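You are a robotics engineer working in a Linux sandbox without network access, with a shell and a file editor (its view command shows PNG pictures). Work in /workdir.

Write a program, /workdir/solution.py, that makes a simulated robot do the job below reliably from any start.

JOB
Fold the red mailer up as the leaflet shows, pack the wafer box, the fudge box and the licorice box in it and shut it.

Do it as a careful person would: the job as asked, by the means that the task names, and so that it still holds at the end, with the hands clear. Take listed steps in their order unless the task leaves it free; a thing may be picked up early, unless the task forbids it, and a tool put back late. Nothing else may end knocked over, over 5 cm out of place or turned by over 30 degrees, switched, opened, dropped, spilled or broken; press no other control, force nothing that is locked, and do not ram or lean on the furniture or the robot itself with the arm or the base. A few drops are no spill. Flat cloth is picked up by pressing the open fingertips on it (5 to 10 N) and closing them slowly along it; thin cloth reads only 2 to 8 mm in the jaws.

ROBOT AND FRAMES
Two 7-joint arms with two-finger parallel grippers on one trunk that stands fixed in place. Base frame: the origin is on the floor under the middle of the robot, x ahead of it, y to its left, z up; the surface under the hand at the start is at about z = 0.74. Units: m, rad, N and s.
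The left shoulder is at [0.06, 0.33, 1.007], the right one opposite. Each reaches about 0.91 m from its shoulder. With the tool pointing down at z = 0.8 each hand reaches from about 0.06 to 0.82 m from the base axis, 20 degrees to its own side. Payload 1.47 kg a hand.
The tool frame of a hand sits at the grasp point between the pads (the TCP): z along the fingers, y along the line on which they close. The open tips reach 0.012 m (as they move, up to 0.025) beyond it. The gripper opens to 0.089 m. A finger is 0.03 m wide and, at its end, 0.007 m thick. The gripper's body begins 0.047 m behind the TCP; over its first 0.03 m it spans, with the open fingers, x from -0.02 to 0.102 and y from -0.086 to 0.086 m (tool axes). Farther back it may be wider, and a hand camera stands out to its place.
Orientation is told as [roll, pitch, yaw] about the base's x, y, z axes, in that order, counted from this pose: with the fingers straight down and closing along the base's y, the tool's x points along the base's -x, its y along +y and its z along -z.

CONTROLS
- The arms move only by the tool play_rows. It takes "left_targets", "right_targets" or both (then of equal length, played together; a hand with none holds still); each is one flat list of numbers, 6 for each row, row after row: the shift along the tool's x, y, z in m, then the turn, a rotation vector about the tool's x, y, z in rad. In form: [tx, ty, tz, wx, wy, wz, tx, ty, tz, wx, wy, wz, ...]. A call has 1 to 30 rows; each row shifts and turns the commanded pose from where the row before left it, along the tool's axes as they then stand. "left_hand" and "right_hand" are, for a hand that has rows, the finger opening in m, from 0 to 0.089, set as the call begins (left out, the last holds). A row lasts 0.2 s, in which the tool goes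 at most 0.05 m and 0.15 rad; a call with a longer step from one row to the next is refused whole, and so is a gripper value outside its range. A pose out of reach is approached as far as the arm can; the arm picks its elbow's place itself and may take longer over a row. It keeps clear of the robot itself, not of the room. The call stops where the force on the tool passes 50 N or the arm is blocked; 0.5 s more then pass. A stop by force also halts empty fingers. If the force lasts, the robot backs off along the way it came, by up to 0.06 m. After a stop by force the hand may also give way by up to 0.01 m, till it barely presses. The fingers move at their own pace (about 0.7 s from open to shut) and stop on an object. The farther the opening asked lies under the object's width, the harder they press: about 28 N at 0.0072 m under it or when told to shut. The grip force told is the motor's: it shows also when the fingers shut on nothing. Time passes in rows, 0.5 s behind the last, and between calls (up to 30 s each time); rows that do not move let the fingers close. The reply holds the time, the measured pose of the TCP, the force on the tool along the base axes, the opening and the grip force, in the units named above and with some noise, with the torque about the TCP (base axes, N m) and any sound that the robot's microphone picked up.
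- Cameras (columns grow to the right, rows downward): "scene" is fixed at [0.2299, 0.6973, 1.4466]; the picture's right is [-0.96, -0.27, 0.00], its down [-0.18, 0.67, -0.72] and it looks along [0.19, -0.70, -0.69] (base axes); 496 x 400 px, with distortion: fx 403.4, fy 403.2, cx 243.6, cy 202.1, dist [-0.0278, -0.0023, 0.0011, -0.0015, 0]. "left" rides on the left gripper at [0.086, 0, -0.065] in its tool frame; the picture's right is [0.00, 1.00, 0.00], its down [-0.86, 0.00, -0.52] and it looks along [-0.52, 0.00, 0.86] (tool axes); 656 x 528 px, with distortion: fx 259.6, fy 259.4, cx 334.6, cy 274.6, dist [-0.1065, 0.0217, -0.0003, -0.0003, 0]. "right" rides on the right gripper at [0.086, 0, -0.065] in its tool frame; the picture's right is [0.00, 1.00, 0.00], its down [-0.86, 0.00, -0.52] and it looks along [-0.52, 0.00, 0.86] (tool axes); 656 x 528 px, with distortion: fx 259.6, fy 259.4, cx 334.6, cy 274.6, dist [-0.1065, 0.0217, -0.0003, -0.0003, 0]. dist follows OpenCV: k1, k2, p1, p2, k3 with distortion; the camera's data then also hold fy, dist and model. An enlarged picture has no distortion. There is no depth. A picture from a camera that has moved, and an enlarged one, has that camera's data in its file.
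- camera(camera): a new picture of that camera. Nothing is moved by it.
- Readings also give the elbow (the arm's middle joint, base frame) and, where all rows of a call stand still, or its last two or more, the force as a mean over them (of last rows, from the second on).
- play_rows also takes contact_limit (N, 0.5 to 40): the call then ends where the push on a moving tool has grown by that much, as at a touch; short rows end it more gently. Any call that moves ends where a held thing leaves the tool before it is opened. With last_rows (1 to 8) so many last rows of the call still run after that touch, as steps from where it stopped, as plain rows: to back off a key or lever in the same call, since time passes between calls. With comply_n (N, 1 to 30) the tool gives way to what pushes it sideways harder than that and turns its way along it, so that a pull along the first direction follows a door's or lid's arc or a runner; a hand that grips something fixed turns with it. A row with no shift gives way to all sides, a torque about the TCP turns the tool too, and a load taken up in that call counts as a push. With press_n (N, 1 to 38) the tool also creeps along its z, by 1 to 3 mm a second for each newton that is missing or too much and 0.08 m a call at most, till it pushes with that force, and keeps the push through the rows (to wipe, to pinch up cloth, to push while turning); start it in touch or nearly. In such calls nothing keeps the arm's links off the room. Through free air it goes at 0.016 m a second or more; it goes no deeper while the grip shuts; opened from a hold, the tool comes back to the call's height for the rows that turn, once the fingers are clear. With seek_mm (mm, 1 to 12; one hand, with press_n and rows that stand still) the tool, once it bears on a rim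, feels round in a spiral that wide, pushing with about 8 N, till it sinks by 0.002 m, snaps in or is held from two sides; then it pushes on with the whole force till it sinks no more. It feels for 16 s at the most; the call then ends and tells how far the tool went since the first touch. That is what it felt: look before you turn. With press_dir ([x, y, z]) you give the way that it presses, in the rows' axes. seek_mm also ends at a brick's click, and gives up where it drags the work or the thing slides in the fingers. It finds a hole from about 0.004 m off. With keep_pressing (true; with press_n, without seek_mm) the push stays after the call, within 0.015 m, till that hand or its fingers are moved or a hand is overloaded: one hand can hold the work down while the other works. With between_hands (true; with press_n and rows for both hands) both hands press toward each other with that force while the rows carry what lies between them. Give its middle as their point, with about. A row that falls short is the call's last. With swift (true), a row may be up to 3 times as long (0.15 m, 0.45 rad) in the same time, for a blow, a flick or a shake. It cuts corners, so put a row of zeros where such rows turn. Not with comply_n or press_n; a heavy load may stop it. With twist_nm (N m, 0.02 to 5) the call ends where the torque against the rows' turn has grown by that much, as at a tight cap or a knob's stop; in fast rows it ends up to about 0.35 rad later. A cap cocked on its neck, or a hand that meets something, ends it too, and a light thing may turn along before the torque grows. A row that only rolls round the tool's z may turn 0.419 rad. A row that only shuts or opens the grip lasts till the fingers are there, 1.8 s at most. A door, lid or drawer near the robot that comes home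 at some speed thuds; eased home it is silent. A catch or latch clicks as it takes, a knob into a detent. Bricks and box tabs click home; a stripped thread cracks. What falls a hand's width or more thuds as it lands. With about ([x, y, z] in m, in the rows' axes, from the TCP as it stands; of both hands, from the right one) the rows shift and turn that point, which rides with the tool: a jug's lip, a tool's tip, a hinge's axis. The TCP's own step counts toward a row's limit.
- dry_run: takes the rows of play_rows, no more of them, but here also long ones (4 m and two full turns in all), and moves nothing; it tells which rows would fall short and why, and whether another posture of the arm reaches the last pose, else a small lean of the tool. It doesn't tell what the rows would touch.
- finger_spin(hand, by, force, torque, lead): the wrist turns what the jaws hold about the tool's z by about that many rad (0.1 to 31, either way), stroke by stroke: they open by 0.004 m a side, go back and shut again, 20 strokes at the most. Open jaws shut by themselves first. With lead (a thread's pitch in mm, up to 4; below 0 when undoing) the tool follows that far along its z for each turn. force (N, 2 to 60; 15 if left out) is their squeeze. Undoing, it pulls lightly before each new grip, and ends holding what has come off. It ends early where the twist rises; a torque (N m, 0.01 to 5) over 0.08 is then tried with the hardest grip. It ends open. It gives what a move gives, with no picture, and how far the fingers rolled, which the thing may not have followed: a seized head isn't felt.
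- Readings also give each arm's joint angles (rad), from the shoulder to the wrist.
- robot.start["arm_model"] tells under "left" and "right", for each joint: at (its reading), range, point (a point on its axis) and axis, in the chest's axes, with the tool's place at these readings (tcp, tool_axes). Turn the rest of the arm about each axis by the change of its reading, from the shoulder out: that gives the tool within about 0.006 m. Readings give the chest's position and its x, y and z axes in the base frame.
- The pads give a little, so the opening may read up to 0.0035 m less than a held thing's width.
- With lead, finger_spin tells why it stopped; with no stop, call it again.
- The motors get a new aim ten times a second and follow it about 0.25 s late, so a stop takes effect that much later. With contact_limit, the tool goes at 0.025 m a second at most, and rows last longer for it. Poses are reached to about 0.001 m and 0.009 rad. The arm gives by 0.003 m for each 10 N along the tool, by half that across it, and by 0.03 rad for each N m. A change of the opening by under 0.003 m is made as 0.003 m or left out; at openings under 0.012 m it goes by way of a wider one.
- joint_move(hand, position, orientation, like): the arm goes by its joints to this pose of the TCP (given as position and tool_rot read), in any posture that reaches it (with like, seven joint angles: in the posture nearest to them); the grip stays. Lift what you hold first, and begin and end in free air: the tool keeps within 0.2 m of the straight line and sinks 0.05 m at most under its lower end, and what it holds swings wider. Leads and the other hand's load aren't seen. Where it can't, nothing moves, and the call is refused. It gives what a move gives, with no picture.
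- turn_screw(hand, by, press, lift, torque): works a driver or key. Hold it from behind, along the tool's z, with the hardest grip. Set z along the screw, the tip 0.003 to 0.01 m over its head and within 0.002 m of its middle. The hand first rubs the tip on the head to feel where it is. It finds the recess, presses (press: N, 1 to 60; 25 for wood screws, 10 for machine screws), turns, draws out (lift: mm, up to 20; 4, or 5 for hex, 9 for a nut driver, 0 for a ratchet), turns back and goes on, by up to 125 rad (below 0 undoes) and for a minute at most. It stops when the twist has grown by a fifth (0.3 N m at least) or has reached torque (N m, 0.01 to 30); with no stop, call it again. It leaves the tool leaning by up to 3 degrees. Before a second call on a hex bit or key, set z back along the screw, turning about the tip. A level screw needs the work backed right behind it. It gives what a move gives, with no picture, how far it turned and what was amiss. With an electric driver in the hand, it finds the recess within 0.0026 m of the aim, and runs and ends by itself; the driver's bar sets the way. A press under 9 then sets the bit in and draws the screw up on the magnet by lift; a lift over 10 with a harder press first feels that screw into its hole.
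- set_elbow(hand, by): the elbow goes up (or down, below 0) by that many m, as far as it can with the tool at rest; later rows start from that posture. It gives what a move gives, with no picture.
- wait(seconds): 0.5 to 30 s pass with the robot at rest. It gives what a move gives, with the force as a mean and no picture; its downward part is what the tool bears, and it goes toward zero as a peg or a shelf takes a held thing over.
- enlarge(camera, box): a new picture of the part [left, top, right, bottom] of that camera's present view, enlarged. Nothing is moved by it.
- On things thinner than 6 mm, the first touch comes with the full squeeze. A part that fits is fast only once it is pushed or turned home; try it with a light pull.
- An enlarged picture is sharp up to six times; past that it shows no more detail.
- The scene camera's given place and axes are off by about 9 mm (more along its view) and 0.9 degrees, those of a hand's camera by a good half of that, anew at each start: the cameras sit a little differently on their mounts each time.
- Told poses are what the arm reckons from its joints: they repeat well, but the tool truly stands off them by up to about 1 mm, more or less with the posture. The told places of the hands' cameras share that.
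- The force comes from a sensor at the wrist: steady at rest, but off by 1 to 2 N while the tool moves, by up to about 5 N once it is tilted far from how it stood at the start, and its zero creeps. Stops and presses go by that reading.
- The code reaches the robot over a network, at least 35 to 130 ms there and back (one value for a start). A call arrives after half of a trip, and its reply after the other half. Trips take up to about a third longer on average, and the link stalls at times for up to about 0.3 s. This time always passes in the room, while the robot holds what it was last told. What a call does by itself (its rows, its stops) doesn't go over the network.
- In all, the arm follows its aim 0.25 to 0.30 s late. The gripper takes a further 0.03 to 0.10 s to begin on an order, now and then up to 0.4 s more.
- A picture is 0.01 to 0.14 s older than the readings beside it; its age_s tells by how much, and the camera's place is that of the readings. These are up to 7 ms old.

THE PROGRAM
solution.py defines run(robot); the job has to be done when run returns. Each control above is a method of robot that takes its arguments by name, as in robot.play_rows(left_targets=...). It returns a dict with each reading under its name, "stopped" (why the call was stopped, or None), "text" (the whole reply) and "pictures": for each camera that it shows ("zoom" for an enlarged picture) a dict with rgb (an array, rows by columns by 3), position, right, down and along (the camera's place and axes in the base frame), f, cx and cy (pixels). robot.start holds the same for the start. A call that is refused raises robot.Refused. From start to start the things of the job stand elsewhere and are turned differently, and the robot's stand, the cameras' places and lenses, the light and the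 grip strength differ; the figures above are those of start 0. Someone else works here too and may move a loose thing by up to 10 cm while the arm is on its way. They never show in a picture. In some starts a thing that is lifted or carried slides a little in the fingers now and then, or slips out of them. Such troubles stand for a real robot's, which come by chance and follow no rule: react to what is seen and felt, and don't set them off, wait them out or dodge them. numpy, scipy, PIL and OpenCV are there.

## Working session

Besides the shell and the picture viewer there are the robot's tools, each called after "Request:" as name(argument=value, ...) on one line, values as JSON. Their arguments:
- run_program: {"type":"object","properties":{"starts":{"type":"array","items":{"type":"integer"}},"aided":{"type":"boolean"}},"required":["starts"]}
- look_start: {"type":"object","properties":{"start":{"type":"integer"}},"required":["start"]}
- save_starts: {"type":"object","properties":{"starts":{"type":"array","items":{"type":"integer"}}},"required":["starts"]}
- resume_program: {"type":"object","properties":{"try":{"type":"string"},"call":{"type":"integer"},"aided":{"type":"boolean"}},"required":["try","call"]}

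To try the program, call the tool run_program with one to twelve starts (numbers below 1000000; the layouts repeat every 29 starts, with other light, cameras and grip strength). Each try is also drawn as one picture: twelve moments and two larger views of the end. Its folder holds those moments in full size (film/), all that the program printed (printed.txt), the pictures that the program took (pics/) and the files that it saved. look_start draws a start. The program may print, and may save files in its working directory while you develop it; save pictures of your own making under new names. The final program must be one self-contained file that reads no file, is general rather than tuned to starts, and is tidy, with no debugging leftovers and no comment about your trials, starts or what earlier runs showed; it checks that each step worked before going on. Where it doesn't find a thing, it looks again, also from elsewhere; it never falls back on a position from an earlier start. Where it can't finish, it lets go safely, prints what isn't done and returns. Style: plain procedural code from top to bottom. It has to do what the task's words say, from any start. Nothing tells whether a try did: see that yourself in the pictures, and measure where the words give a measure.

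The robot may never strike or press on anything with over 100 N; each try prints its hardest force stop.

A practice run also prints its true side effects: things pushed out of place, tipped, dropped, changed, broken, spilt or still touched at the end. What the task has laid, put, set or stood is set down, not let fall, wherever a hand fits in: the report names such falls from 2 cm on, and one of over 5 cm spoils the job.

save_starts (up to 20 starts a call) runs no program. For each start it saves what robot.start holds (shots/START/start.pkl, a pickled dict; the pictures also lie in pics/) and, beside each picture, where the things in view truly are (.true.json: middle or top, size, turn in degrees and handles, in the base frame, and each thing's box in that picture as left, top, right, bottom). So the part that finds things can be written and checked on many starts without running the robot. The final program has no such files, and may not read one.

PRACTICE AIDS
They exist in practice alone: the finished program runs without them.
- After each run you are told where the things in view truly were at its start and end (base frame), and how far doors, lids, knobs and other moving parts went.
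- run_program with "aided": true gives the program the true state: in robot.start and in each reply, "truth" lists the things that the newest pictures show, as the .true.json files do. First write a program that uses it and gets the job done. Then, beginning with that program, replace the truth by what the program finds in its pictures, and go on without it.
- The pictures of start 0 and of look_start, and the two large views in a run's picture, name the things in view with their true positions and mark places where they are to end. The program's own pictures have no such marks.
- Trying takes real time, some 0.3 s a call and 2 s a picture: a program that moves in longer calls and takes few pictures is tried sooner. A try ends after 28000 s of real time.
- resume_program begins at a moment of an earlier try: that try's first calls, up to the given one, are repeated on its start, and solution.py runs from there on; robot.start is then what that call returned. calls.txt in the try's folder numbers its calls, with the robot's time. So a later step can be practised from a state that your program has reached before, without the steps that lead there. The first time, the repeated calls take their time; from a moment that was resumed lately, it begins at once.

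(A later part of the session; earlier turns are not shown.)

```bash
cd /workdir && ls && cat lib.py
```

```text
__pycache__
e1.py
geo.py
kin.py
lib.py
lib0.py
mont.py
pics
runs
shots
solution.py
start0
tmp
vis.py
import numpy as np, cv2, json, pickle, time
from scipy.spatial.transform import Rotation as Rot
from PIL import Image
np.set_printoptions(precision=3, suppress=True, linewidth=200)
R0 = np.diag([-1.0, 1.0, -1.0])
TIP=24.2; ZT=0.740
def rot_of(rpy): return Rot.from_euler('xyz', rpy).as_matrix() @ R0
def rpy_of(R): return Rot.from_matrix(R @ R0.T).as_euler('xyz')
def rv(v): return Rot.from_rotvec(v).as_matrix()
def rvec(R): return Rot.from_matrix(R).as_rotvec()
S={}
def init(robot):
    S['robot']=robot; S['st']=robot.start
    if 'left_position' not in S['st']: S['st']=robot.wait(seconds=0.5)
    for h in ('left','right'): S[h]=meas(h)
def meas(h): return np.array(S['st'][h+'_position']), rot_of(S['st'][h+'_tool_rot'])
def rows_for(pose, poses):
    p,R=pose; out=[]
    for q,Q in poses:
        out+=list(R.T@(q-p))+list(rvec(R.T@Q)); p,R=q,Q
    return [float(x) for x in out]
def interp(a,b,n):
    w=rvec(a[1].T@b[1])
    return [(a[0]+(b[0]-a[0])*(i+1)/n, a[1]@rv(w*(i+1)/n)) for i in range(n)]
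def extra(r):
    return [l for l in r['text'].split('\n') if not l.startswith(('stops so far','t: ','left_','right_','chest ','left joints allow','right joints allow'))]
def move(h,poses,step=30,turn=0.12,grip=None,**opts):
    fine=[]; cur=S[h]
    for nxt in poses:
        n=int(max(1,np.ceil(np.linalg.norm(nxt[0]-cur[0])*1000/step),np.ceil(np.linalg.norm(rvec(cur[1].T@nxt[1]))/turn)))
        fine+=interp(cur,nxt,n); cur=nxt
    while fine:
        part=fine[:30]; kw=dict(opts); kw[h+'_targets']=rows_for(S[h],part)
        if grip is not None: kw[h+'_hand']=grip/1000
        r=S['robot'].play_rows(**kw); S['st']=r; S[h]=part[-1]
        e=extra(r)
        if e and not (r['stopped'] and 'as much as was asked' in r['stopped'] and len(e)==1): print('TEXT',' / '.join(e)[:400])
        if r['stopped'] or 'press_n' in opts: S[h]=meas(h)
        elif np.linalg.norm(meas(h)[0]-S[h][0])>0.015 or 'out of reach' in r['text']: raise RuntimeError('SHORT %s %s %s'%(h,(meas(h)[0]-S[h][0])*1000,r[h+'_joint angles']))
        if r['stopped'] and 'left the tool' in r['stopped']:
            k=int(np.argmin([np.linalg.norm(q-S[h][0])+0.2*np.linalg.norm(rvec(Q.T@S[h][1])) for q,Q in part]))
            fine=interp(S[h],fine[k],2)+fine[k+1:]; continue
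        if r['stopped']: break
        fine=fine[30:]
    return r
def wait(s=0.5):
    S['st']=S['robot'].wait(seconds=s); return S['st']
def hold(h,n=20,rows=8,tilt=0.35,**kw):
    e=np.array([0.06,0.33 if h=='left' else -0.33,0])-S[h][0]*[1,1,0]; e=tilt*e/np.linalg.norm(e)+[0,0,-1]; e/=np.linalg.norm(e)
    r=S['robot'].play_rows(**{h+'_targets':[0.]*6*rows},press_n=n,keep_pressing=True,press_dir=[float(x) for x in S[h][1].T@e],**kw); S['st']=r; S[h]=meas(h)
    if extra(r): print('HOLD',extra(r))
# ---- kinematics (zero pose of the arms)
def chain(h):
    s=1 if h=='right' else -1; y=-0.33*s
    pts=np.array([[.06,y,1.007],[.06,y,1.007],[.06,y,1.3],[.1125,y,1.3],[.035,y,1.6425],[.035,y,1.6425],[-.041,y,1.7395]])
    ax=np.array([[0,0,s],[0,1,0]]*3+[[0,0,s]],float)
    return pts,ax,np.array([-.041,y,1.8893]),np.diag([-1.,-1,1])
def fk(h,q):
    pts,ax,tcp,Rt=chain(h); R=np.eye(3); t=np.zeros(3); P=[];A=[]
    for i in range(7):
        P.append(R@pts[i]+t); A.append(R@ax[i]); Q=rv(ax[i]*q[i]); t=t+R@(pts[i]-Q@pts[i]); R=R@Q
    return np.array(P),np.array(A),R@tcp+t,R@Rt
def ik(h,p,R,q3=0.0):
    s=1 if h=='right' else -1; w=p-R[:,2]*0.247
    q=np.array([s*np.arctan2(w[1]+0.33*s,w[0]-0.06),0.2,q3,2.1,0,0.9,0]); free=[0,1,3,4,5,6]
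    Q=fk(h,q)[3]; d=Q.T@R; q[6]=s*np.arctan2(d[1,0]-d[0,1],d[0,0]+d[1,1])
    for k in range(80):
        P,A,t,Q=fk(h,q); e=np.r_[p-t,0.3*rvec(R@Q.T)]
        if np.linalg.norm(e)<1e-4: break
        J=np.vstack([np.cross(A,t-P).T,0.3*A.T])[:,free]
        dq=J.T@np.linalg.solve(J@J.T+4e-4*np.eye(6),e); q[free]+=dq*min(1,0.3/np.abs(dq).max())
    q[6]=(q[6]+np.pi)%(2*np.pi)-np.pi
    return q,np.linalg.norm(e)
def jump(h,pose,q3=0.0):
    q,e=ik(h,*pose,q3)
    r=S['robot'].joint_move(hand=h,position=[float(x) for x in pose[0]],orientation=[float(x) for x in rpy_of(pose[1])],like=[float(x) for x in np.clip(q,-3.0,3.0)]); S['st']=r; S[h]=meas(h)
    if extra(r) or np.abs(q-r[h+'_joint angles']).max()>0.3: print('JUMP',h,q,r[h+'_joint angles'],extra(r))
# ---- mailer frame, mm
def ori(yaw,lean_u=0,lean_v=0):
    return rv(np.radians([-lean_v,lean_u,0.]))@rv([0,0,np.radians(yaw)])@R0
def tip(u,v,z,O,t=(0,0,TIP)):
    R=S['M']@O
    return (S['o']+(S['M']@np.array([u,v,z])-R@np.array(t))/1000,R)
def tip_now(h,t=(0,0,TIP)):
    p,R=meas(h); return S['M'].T@((p-S['o'])*1000+R@np.array(t))
def force(h): return S['M'].T@np.array(S['st'][h+'_ft_force'])
def shift(h,du=0,dv=0,dz=0): return (S[h][0]+S['M']@np.array([du,dv,dz])/1000,S[h][1])
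# ---- truth aids
def truth(r=None):
    return {t['name'].replace('red mailer ',''):t for t in (r or S['st']).get('truth',[])}
SHORTN=lambda k:k.replace('left ','L').replace('right ','R').replace(' wall','').replace('wall ','').replace(' ','')
def angles(r=None): return {SHORTN(k):t['now'] for k,t in truth(r).items() if 'now' in t}
def snap(cam='scene'):
    r=S['robot'].camera(camera=cam); S['pic']=r; S['st']['truth']=r.get('truth',[]); return r
def frame_from_truth():
    T=truth(); m=T['red mailer']; c=np.array(m['centre']); a=np.radians(m['yaw']+90); num=0; den=0
    R=rv([0,0,a])
    for k,(u,v) in {'front wall':(-51.5,0),'back wall':(51.5,0),'left outer wall':(0,93.4),'right outer wall':(0,-93.4)}.items():
        if k in T:
            d=R.T@(np.array(T[k]['pivot'])-c)*1000; num+=u*d[1]-v*d[0]; den+=u*u+v*v
    a+=num/(den+12000)
    S['o']=np.array([c[0],c[1],ZT]); S['M']=rv([0,0,a]); print('frame',S['o'],round(np.degrees(a),1))
def rep(tag,h,t=(0,0,TIP)):
    A=angles(); m=truth().get('red mailer')
    mm=(S['M'].T@(np.array(m['centre'])-S['o'])*1000).round(0) if m else None
    print(tag,tip_now(h,t).round(1),'FL',force('left').round(1),'FR',force('right').round(1),' '.join('%s=%g'%(k,v) for k,v in sorted(A.items()) if abs(v)>0.9),mm,m and (m['yaw'],m['tilt']))

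NX=(15.4,0,24.2); NXm=(-15.4,0,24.2)
def tl(g): return (0,0,float(np.interp(g,[0,20,50,65,89],[24.2,25.2,22.8,19.7,12])))
def place_hold(h,u,v,O,g,n):
    move(h,[tip(u,v,60,O,tl(g)),tip(u,v,16,O,tl(g))],grip=g)
    move(h,[tip(u,v,-2,O,tl(g))],step=2,contact_limit=4)
    hold(h,n)
def lead(O,d): return (15.4*np.sign(O[:,0]@np.array(d,float)),0,TIP)
def lean_x(yaw,lean):
    """top of the hand leans toward its camera's side"""
    a=np.radians(yaw); return ori(yaw,-lean*np.cos(a),-lean*np.sin(a))
def at(H,d,r,z,O,N):
    return tip(H[0]+d[0]*r,H[1]+d[1]*r,z,O,N)
def radial(h,H,d,N):
    p=tip_now(h,N); return (p[:2]-H)@d,p[2]
def first_lift(h,H,d,L,yaw,n=9,top=35):
    H=np.array(H,float); d=np.array(d,float); O=ori(yaw,-d[0],-d[1]); N=lead(O,[-d[0],-d[1],0])
    move(h,[at(H,d,L+7,60,O,N),at(H,d,L+7,10,O,N)],grip=0)
    move(h,[at(H,d,L+7,-4,O,N)],step=2,contact_limit=2)
    z0=tip_now(h,N)[2]
    move(h,[at(H,d,L+7,z0+0.8,O,N)]); f0=force(h)
    move(h,[at(H,d,L-8,z0+0.8,O,N)],step=1,contact_limit=3)
    r0=radial(h,H,d,N)[0]; r=r0-n/2; z=z0+0.3+0.15*n*(S['M'][:2,:2]@-d)@toward(h)*-1
    for k in range(6):
        move(h,[at(H,d,r,z,O,N)]); f=force(h)-f0; fr=f[:2]@d; rr,zz=radial(h,H,d,N)
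        print('  pre',round(r0,1),round(r,1),round(z-z0,1),f.round(1),round(rr,1),round(zz-z0,1))
        if fr>n-1.5 and f[2]<2 and zz<z0+0.5: break
        r-=np.clip((n-fr)/1.5,-2,4); z+=(f[2]-0.5)/2 if f[2]>1 else z0-0.2-zz
    over=rr-r
    move(h,[at(H,d,rr*np.cos(a)-over,z+rr*np.sin(a),O,N) for a in np.radians(np.linspace(0,top,7)[1:])])
    rep('lifted',h,N)
    move(h,[at(H,d,L+10,z0+L*np.sin(np.radians(top)),O,N)]); rep('released',h,N)
    return z0,O,N
def corner_at(th,L,depth):
    a=np.radians(th); rc=L if th<90 else L-depth
    r=rc*np.cos(a)+1.5*np.sin(a); z=1.5+rc*np.sin(a)-1.5*np.cos(a)
    return r,(z-depth if th<90 else z)
def swing(h,H,d,L,O,N,a0,a1,z0,depth=15):
    H=np.array(H,float); d=np.array(d,float); P=[]
    d0=min(depth,corner_at(a0,L,0)[1]-z0-1)
    for b in np.linspace(a0,a1,int(abs(a1-a0)/6)+2):
        dep=np.interp(b,[45,75],[d0,depth]) if a0<45 else depth
        r,z=corner_at(b,L,dep)
        P.append(at(H,d,r-np.interp(b,[20,70],[4,1.5]),z,O,N))
    r,z=corner_at(a0,L,d0 if a0<45 else depth)
    move(h,[at(H,d,r+8,max(z,tip_now(h,N)[2]),O,N),at(H,d,r+8,z,O,N)]+P)

def toward(h):
    e=np.array([0.06,0.33 if h=='left' else -0.33])-S[h][0][:2]; return e/np.linalg.norm(e)
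```

```bash
cd /workdir && cat geo.py && cat e1.py && cat vis.py && cat mont.py
```

```text
import numpy as np, cv2
from scipy.spatial.transform import Rotation as Rot
def rv(v): return Rot.from_rotvec(v).as_matrix()
R0=np.diag([-1.,1,-1])
def ori(yaw,lean_u=0,lean_v=0):
    return rv(np.radians([-lean_v,lean_u,0.]))@rv([0,0,np.radians(yaw)])@R0
def sym(p): return p+[(u,-v) for u,v in p[::-1]]
PAN={'base':(None,None,None,[(-51.5,-93.4),(51.5,-93.4),(51.5,93.4),(-51.5,93.4)]),
 'front':('base',(-51.5,0),(0,1),sym([(-51.5,89.9),(-114,89.9)])),
 'back':('base',(51.5,0),(0,-1),sym([(51.5,89.9),(114.6,89.9)])),
 'lid':('back',(114.6,0),(0,-1),sym([(114.6,82.1),(214.5,82.1)])),
 'tuck':('lid',(214.5,0),(0,-1),sym([(214.5,77),(252,77),(264,71),(270,57)]))}
for n,s in (('L',1),('R',-1)):
    m=lambda p:[(u,s*v) for u,v in p]
    ear=[(54.5,89.9),(54.5,132),(58,135),(97,135),(110,112),(112,89.9)]
    PAN['bear'+n]=('back',(0,s*89.9),(s,0),m(ear))
    PAN['fear'+n]=('front',(0,s*89.9),(s,0),m([(-u,v) for u,v in ear]))
    PAN['wing'+n]=('lid',(0,s*82.1),(s,0),m([(117,82.1),(124,100),(140,119),(165,137),(192,137),(211,82.1)]))
    PAN['outer'+n]=('base',(0,s*93.4),(s,0),m([(-53,93.4),(53,93.4),(53,156.4),(-53,156.4)]))
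    PAN['top'+n]=('outer'+n,(0,s*156.4),(s,0),m([(-50,156.4),(50,156.4),(50,163.2),(-50,163.2)]))
    PAN['inner'+n]=('top'+n,(0,s*163.2),(s,0),m([(-49.5,163.2),(49.5,163.2),(46,224),(-46,224)]))
def frames(A):
    F={'base':(np.eye(3),np.array([0,0,1.5]))}
    for k,(par,piv,ax,_) in PAN.items():
        if par is None: continue
        R,t=F[par]; Q=rv(np.radians(A.get(k,0))*np.array([*ax,0.])); p=np.array([*piv,0.])
        F[k]=(R@Q,t+R@(p-Q@p))
    return F
def boxpts(x,y,z,st=3.):
    g=[np.linspace(a,b,max(2,int(abs(b-a)/st)+1)) for a,b in (x,y,z)]
    P=np.stack(np.meshgrid(*g,indexing='ij'),-1); m=np.zeros(P.shape[:3],bool)
    m[[0,-1]]=True; m[:,[0,-1]]=True; m[:,:,[0,-1]]=True
    return P[m]
def seg(a,b,hx,r):
    n=int(np.linalg.norm(np.subtract(a,b))/3)+2
    return np.vstack([boxpts((-hx,hx),(-r,r),(-r,r),5)+[0,*(np.array(a)+(np.subtract(b,a))*t)] for t in np.linspace(0,1,n)])
def tiplen(g): return np.interp(g,[0,20,50,65,89],[24.2,25.0,22.8,19.7,12])
def gripper(g=0):
    T=tiplen(g); parts={}
    el=np.array([np.interp(g,[0,45,89],[50,70,86]),np.interp(g,[0,45,89],[-36,-49,-66])])
    pad=np.vstack([boxpts((-15.4,15.4),(g/2,g/2+6),(T-38,T),2),boxpts((-9,9),(g/2+6,g/2+13),(T-38,T-9),2)])
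    link=np.vstack([seg((g/2+10,T-44),(g/2+29,T-60),13,5),seg((g/2+29,T-60),el+[-5,-4],7,4),seg((g/2+9,T-44),(g/4+15,-50),14,5)])
    parts['pad']=np.vstack([pad,pad*[1,-1,1]]); parts['link']=np.vstack([link,link*[1,-1,1]])
    b=[]
    for z in np.arange(-45,-290,-4.):
        hx=np.interp(z,[-150,-45],[37,24]); hy=np.interp(z,[-150,-100,-45],[40,50,51])
        t=np.linspace(0,2*np.pi,60); e=0.5 if z>-150 else 1
        b.append(np.c_[hx*np.sign(np.cos(t))*abs(np.cos(t))**e,hy*np.sign(np.sin(t))*abs(np.sin(t))**e,z+0*t])
    b.append(boxpts((-20,20),(-46,46),(-46,-45),5))
    parts['body']=np.vstack(b); parts['block']=boxpts((-57,-33),(-15,15),(-116,-80),4)
    c=boxpts((-13,13),(-15,15),(-13,13),4)@rv([0,-0.545,0]).T+[89.5,0,-80.5]
    st=np.array([[35+45*t,y,-122+30*t+dz] for t in np.linspace(0,1,14) for y in(-6,6) for dz in (-5,5)])
    parts['cam']=np.vstack([c,st])
    return parts
_G={}
def hand(p,O,g=0,t=None):
    if g not in _G: _G[g]=gripper(g)
    t=np.array([0,0,tiplen(g)]) if t is None else np.array(t)
    return {k:(P-t)@O.T+p for k,P in _G[g].items()}
def pdist(P,poly):
    poly=np.array(poly,float); a=poly; b=np.roll(poly,-1,0); d=b-a
    w=P[:,None,:2]-a; t=np.clip((w*d).sum(-1)/(d*d).sum(-1),0,1)
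    e=np.linalg.norm(w-t[...,None]*d,axis=-1).min(1); cr=d[:,0]*w[...,1]-d[:,1]*w[...,0]
    e[(cr>=0).all(1)|(cr<=0).all(1)]=0
    return np.hypot(e,np.maximum(abs(P[:,2])-1.5,0))
def clear(H,A,lim=15):
    F=frames(A); out={}
    for k,(R,t) in F.items():
        for n,P in H.items():
            d=pdist((P-t)@R,PAN[k][3]).min()
            if d<lim: out[n+'-'+k]=round(float(d),1)
    for n,P in H.items():
        if P[:,2].min()<lim: out[n+'-table']=round(float(P[:,2].min()),1)
    return out
def gap(H1,H2):
    from scipy.spatial import cKDTree
    return round(float(cKDTree(np.vstack(list(H1.values()))).query(np.vstack(list(H2.values())))[0].min()),1)
def draw(hands,A,s=1.3):
    F=frames(A); ims=[]
    for ex,ey,o in (([0,-1,0],[0,0,-1],(260,270)),([1,0,0],[0,0,-1],(220,270))):
        im=np.full((int(290*s),int(520*s),3),255,np.uint8); M=np.array([ex,ey]).T
        for H,c in zip(hands,((0,0,200),(0,140,0))):
            for x,y in ((np.vstack(list(H.values()))@M+o)*s).astype(int):
                if 0<=x<im.shape[1] and 0<=y<im.shape[0]: im[y,x]=c
        for k,(R,t) in F.items():
            P=np.c_[np.array(PAN[k][3]),np.zeros(len(PAN[k][3]))]@R.T+t
            cv2.polylines(im,[((P@M+o)*s).astype(np.int32)],True,(220,0,0),1)
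        ims.append(im)
    return np.hstack(ims)
def run(robot):
    init(robot); S['o']=np.array([0.430,0.135,ZT]); S['M']=rv([0,0,np.radians(-2.8)]); snap('scene')
    O=ori(0,0,5); N=lead(O,(1,0,0)); H=np.array((-51.5,55)); d=(-1,0); z0=0.5
    for top,dwell in ((135,10),(135,30),(135,60),(135,120),(135,300),(150,0)):
        a0=angles()['front']
        swing('left',H,d,63,O,N,a0,top,z0)
        for k in range(0,dwell,30): wait(min(30,dwell))
        a1=angles()['front']; f=force('left'); A=angles(); p=tip_now('left',N)
        P=[]
        for b in np.arange(a1,a0-1,-10):
            r,z=corner_at(b,63,15); P.append(at(H,d,r,max(z,3),O,N))
        r,z=corner_at(a0,63,15); move('left',P+[at(H,d,r+10,max(z,3)+2,O,N)])
        a2=angles()['front']; wait(3); m=truth()['red mailer']
        print(top,dwell,'reached',a1,f.round(1),A.get('Lfrontear'),p.round(1),'rest',a2,angles()['front'],m['centre'],m['tilt'])
    wait(30); wait(30); print(angles()['front'])
import numpy as np, cv2, json
from PIL import Image
def load(f):
    c=json.load(open(f.replace('.png','.json')))
    c={k:(np.array(v) if isinstance(v,list) else v) for k,v in c.items()}
    c['rgb']=np.array(Image.open(f).convert('RGB')); return c
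def project(pic,P):
    d=np.asarray(P,float)-pic['position']
    z=d@pic['along']; x=d@pic['right']/z; y=d@pic['down']/z
    if pic.get('dist') is not None:
        k1,k2,p1,p2,k3=pic['dist']; r2=x*x+y*y; g=1+k1*r2+k2*r2*r2+k3*r2**3
        x,y=x*g+2*p1*x*y+p2*(r2+2*x*x), y*g+p1*(r2+2*y*y)+2*p2*x*y
    return np.stack([x*pic['f']+pic['cx'], y*pic.get('fy',pic['f'])+pic['cy']],-1)
def rectify(pic,o,ex,ey,xr,yr,res):
    xs=np.arange(xr[0],xr[1],res); ys=np.arange(yr[0],yr[1],res)
    P=o+xs[None,:,None]*ex+ys[:,None,None]*ey
    uv=project(pic,P).astype(np.float32)
    return cv2.remap(pic['rgb'],uv[...,0],uv[...,1],cv2.INTER_CUBIC)
def grid(im,xr,yr,res,step):
    im=im.copy(); ov=im.copy()
    for x in np.arange(np.ceil(xr[0]/step)*step,xr[1],step):
        i=int(round((x-xr[0])/res)); cv2.line(ov,(i,0),(i,im.shape[0]),(0,255,255),1)
    for y in np.arange(np.ceil(yr[0]/step)*step,yr[1],step):
        j=int(round((y-yr[0])/res)); cv2.line(ov,(0,j),(im.shape[1],j),(0,255,255),1)
    im=cv2.addWeighted(im,0.75,ov,0.25,0)
    for x in np.arange(np.ceil(xr[0]/step)*step,xr[1],step):
        cv2.putText(im,'%d'%round(x*1000),(int((x-xr[0])/res)-8,10),0,0.33,(0,255,255),1)
    for y in np.arange(np.ceil(yr[0]/step)*step,yr[1],step):
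        cv2.putText(im,'%d'%round(y*1000),(0,int((y-yr[0])/res)+3),0,0.33,(0,255,255),1)
    return im
import sys, numpy as np
from PIL import Image, ImageDraw
# usage: mont.py out cols scale files...
out,cols,sc=sys.argv[1],int(sys.argv[2]),float(sys.argv[3]); fs=sys.argv[4:]
ims=[Image.open(f).convert('RGB') for f in fs]
w=int(max(i.width for i in ims)*sc); h=int(max(i.height for i in ims)*sc)
rows=(len(ims)+cols-1)//cols
M=Image.new('RGB',(w*cols,h*rows))
for k,(im,f) in enumerate(zip(ims,fs)):
    s=min(w/im.width,h/im.height); im=im.resize((int(im.width*s),int(im.height*s)),Image.LANCZOS)
    ImageDraw.Draw(im).text((3,3),f.split('/')[-1],fill=(0,255,255))
    M.paste(im,((k%cols)*w,(k//cols)*h))
M.save(out)
```

View /workdir/tmp/leaf.png

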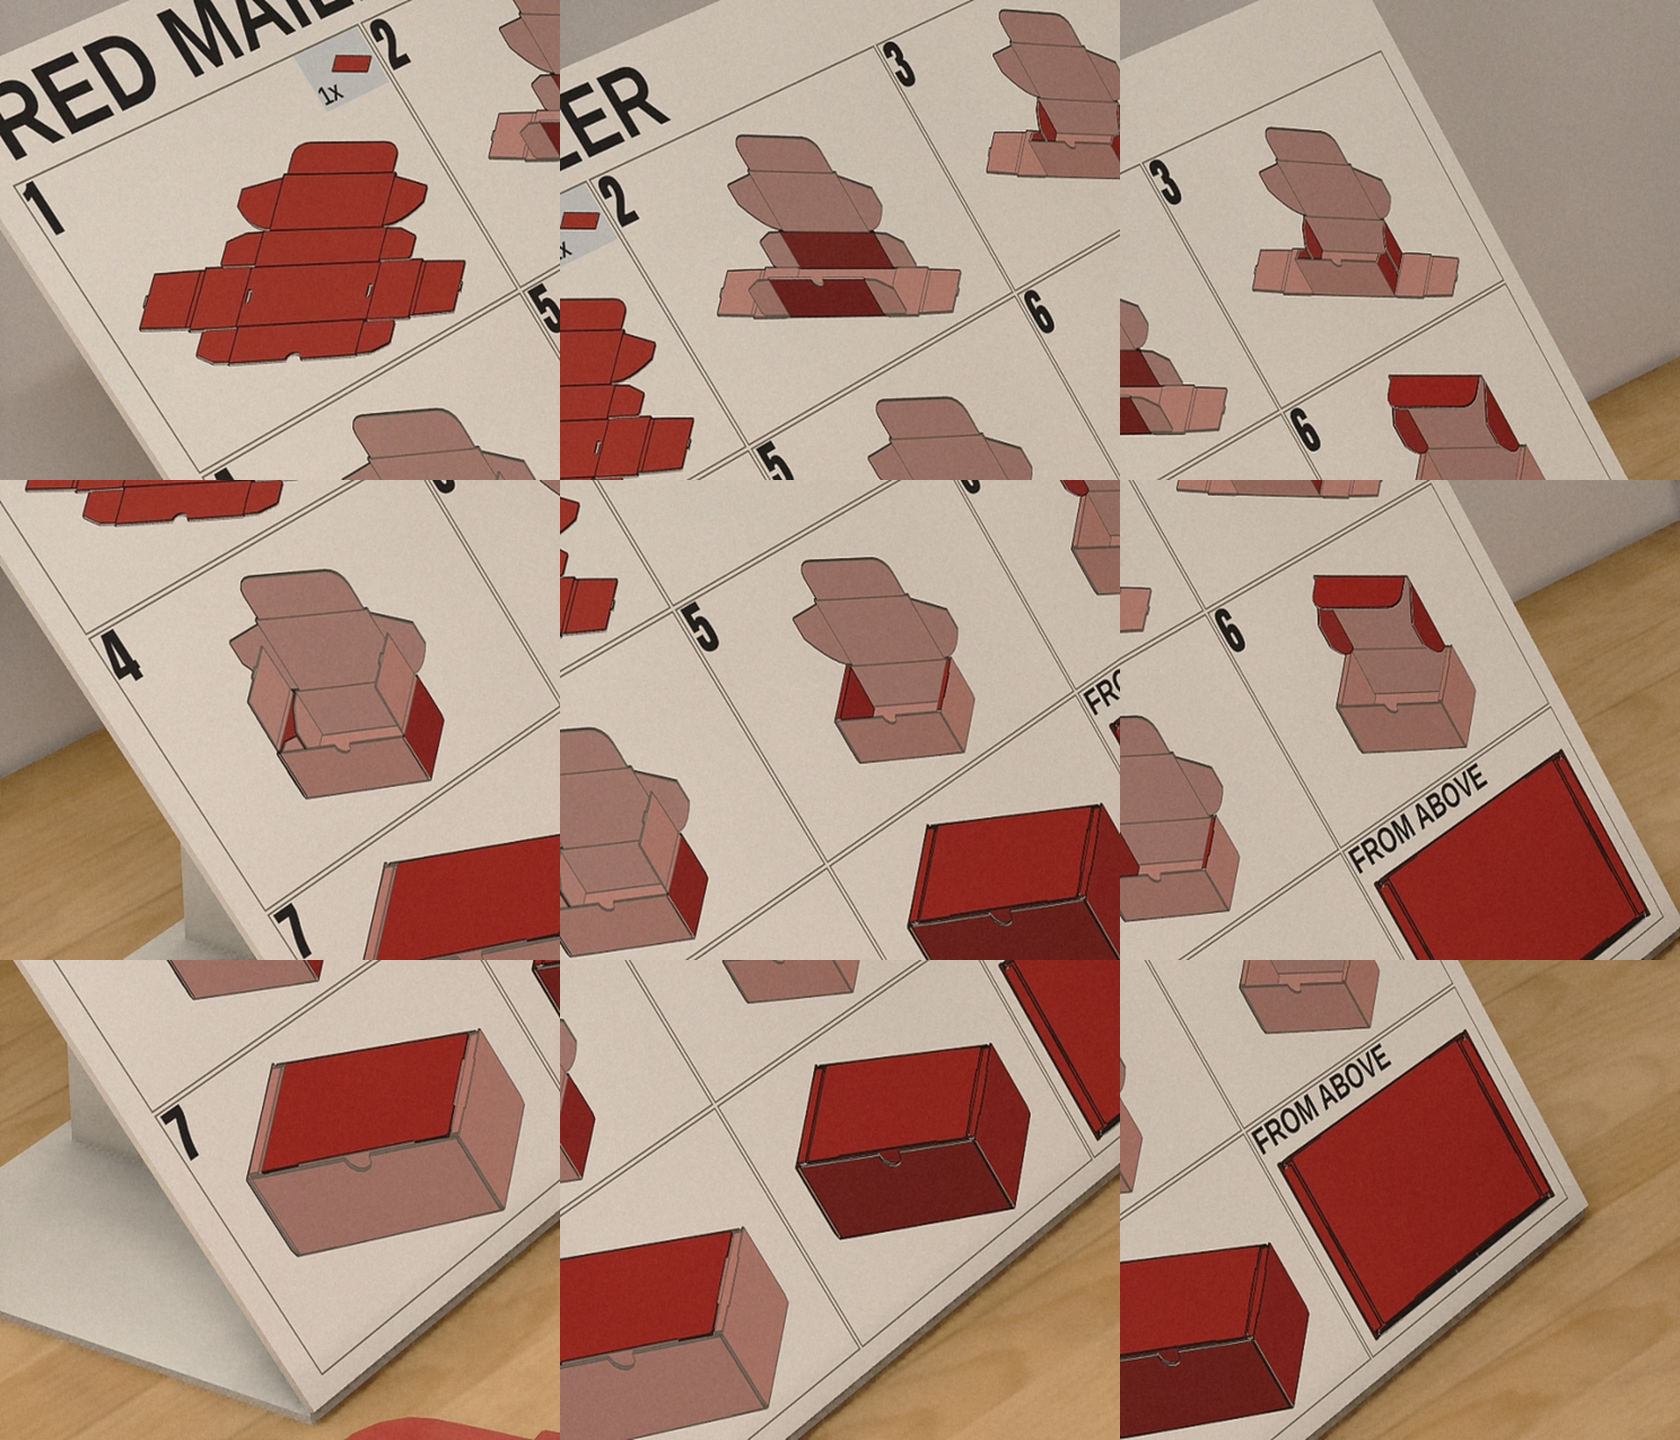

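View /workdir/start0/pics/000_scene.png

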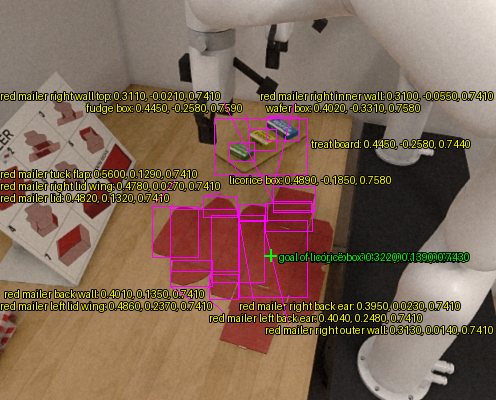

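```bash
cd /workdir && ls runs runs/029_start4 runs/031_start4 && cat runs/029_start4/printed.txt | cut -c1-220 | head -40; cat runs/029_start4/calls.txt | cut -c1-150 | head -50; cat shots/4/pics/*scene*.true.json | head -c 2500
```

```text
runs:
003_start0
004_start8
005_start4
006_start4
007_start4
008_start4
009_start4
010_start4
011_start4
012_start4
013_start6
014_start6
015_start4
016_start4
017_start4
018_start4
019_start4
020_start4
021_start4
022_start4
023_start4
024_start4
025_start4
026_start4
027_start4
028_start4
029_start4
030_start4
031_start4

runs/029_start4:
calls.txt
film
film.png
pics
printed.txt
solution.py

runs/031_start4:
calls.txt
film
film.png
pics
printed.txt
solution.py
frame [0.44  0.142 0.74 ] -3.1
TEXT stopped in row 2 (right hand): the held thing left the tool; the commanded pose is now the measured one
frame [0.431 0.137 0.74 ] -2.7
60 0 reached 58.1 [-7.1  1.   3.8] rest 26.6 26.6 [0.432, 0.138, 0.741] 0
60 20 reached 58.6 [-3.4  0.4  0.2] rest 32.5 32.5 [0.432, 0.138, 0.741] 0
90 0 reached 89.2 [-3.5  0.   0.1] rest 43.2 43.2 [0.433, 0.138, 0.741] 0
90 0 reached 89.8 [-3.9  0.1  0.7] rest 45.7 45.7 [0.433, 0.138, 0.741] 0
90 30 reached 89.4 [-2.4  1.2  0.3] rest 51.6 51.6 [0.433, 0.138, 0.741] 0
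120 0 reached 118.5 [-3.6 -0.1  1.3] rest 59.5 59.4 [0.433, 0.138, 0.741] 0
TEXT stopped in row 4 (right hand): the held thing left the tool; the commanded pose is now the measured one
140 0 reached 86.0 [-2.1  0.4  0.6] rest 59.5 59.5 [0.47, 0.126, 0.742] 0
1 0.1 s camera
2 4.5 s joint_move
3 7.4 s play_rows
4 10.0 s play_rows
5 12.2 s play_rows
6 16.5 s play_rows
7 17.5 s play_rows
8 20.6 s play_rows
9 20.8 s camera
10 22.2 s joint_move
11 25.4 s joint_move
12 27.3 s play_rows
13 29.2 s play_rows
14 31.5 s play_rows
15 31.7 s camera
16 33.9 s play_rows
17 36.2 s play_rows
18 37.1 s play_rows
19 39.4 s play_rows
20 40.2 s play_rows
21 41.1 s play_rows
22 42.0 s play_rows
23 42.8 s play_rows
24 43.7 s play_rows
25 44.6 s play_rows
26 45.5 s play_rows
27 46.3 s play_rows
28 47.2 s play_rows
29 48.0 s play_rows
30 48.9 s play_rows
31 49.8 s play_rows
32 50.9 s play_rows
33 51.0 s camera
34 51.3 s camera
35 52.4 s play_rows
36 53.8 s play_rows
37 54.8 s play_rows
38 56.1 s play_rows
39 58.1 s play_rows
40 60.4 s play_rows
41 60.5 s camera
42 62.0 s play_rows
43 66.5 s joint_move
44 70.4 s play_rows
45 72.4 s play_rows
46 76.1 s wait
47 78.7 s play_rows
48 99.3 s wait
49 101.0 s play_rows
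50 104.6 s wait
{"time_s": 0.0, "things": [{"name": "red mailer", "centre": [0.41, 0.077, 0.741], "size": [0.186, 0.103, 0.003], "yaw": -91.0, "tilt": 0, "foot_top_z": [0.74, 0.743], "box": [237, 180, 303, 262]}, {"name": "wafer box", "centre": [0.384, -0.244, 0.758], "size": [0.095, 0.044, 0.018], "yaw": 83.0, "tilt": 0, "foot_top_z": [0.749, 0.767], "box": [290, 95, 317, 129]}, {"name": "red mailer inside", "top": [0.414, 0.077, 0.743], "size": [0.142, 0.076], "yaw": -91.0}, {"name": "fudge box", "centre": [0.469, -0.247, 0.759], "size": [0.07, 0.044, 0.02], "yaw": 88.0, "tilt": 0, "foot_top_z": [0.749, 0.769], "box": [264, 94, 282, 119]}, {"name": "licorice box", "centre": [0.554, -0.25, 0.758], "size": [0.06, 0.04, 0.018], "yaw": 93.0, "tilt": 0, "foot_top_z": [0.749, 0.767]}, {"name": "red mailer back wall", "centre": [0.493, 0.075, 0.741], "moves": "turns", "axis": [-0.02, -1.0, 0.0], "pivot": [0.462, 0.076, 0.741], "now": -0.0, "shut_open": [90.0, 0.0], "box": [207, 176, 256, 251]}, {"name": "treat board", "centre": [0.469, -0.247, 0.744], "size": [0.13, 0.27, 0.009], "yaw": 88.0, "tilt": 0, "foot_top_z": [0.74, 0.749], "box": [213, 86, 327, 137]}, {"name": "red mailer left back ear", "centre": [0.495, 0.187, 0.741], "handles": [[0.491, 0.204, 0.741]], "moves": "turns", "axis": [1.0, -0.02, 0.0], "pivot": [0.496, 0.165, 0.741], "now": 0.0, "shut_open": [90.0, 0.0], "box": [205, 244, 236, 271]}, {"name": "red mailer left outer wall", "centre": [0.413, 0.202, 0.741], "moves": "turns", "axis": [1.0, -0.02, 0.0], "pivot": [0.413, 0.17, 0.741], "now": -0.0, "shut_open": [90.0, 0.0], "box": [229, 251, 289, 292]}, {"name": "red mailer lid", "centre": [0.575, 0.073, 0.741], "moves": "turns", "axis": [-0.02, -1.0, 0.0], "pivot": [0.525, 0.074, 0.741], "now": -0.0, "shut_open":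 [90.0, 0.0], "box": [161, 171, 229, 241]}, {"name": "red mailer front wall", "centre": [0.328, 0.079, 0.741], "moves": "turns", "axis": [0.02, 1.0, 0.0], "pivot": [0.359, 0.078, 0.741], "now": 0.0, "shut_open": [90.0, 0.0], "box": [289, 190, 331, 267]}, {"name": "red mailer right back ear", "centre": [0.489, -0.038, 0.741], "handles": [[0.485, -0.054, 0.741]], "moves": "turns", "axis": [-1.0, 0.02, 0.0], "pivot": [0.492, -0.015, 0.741], "now": 0.0, "shut_open": [90.0, 0.0], "box": [230, 162, 259, 181]}, {"name": "red mailer right outer wall", "centre": [0.407, -0.048, 0.741], "moves": "turns", "axis": [-1.0, 0.02, 0.0], "pivot": [0.408, -0.016, 0.741], "now": -0.0, "shut_open": [90.0, 0.0], "box": [25
```

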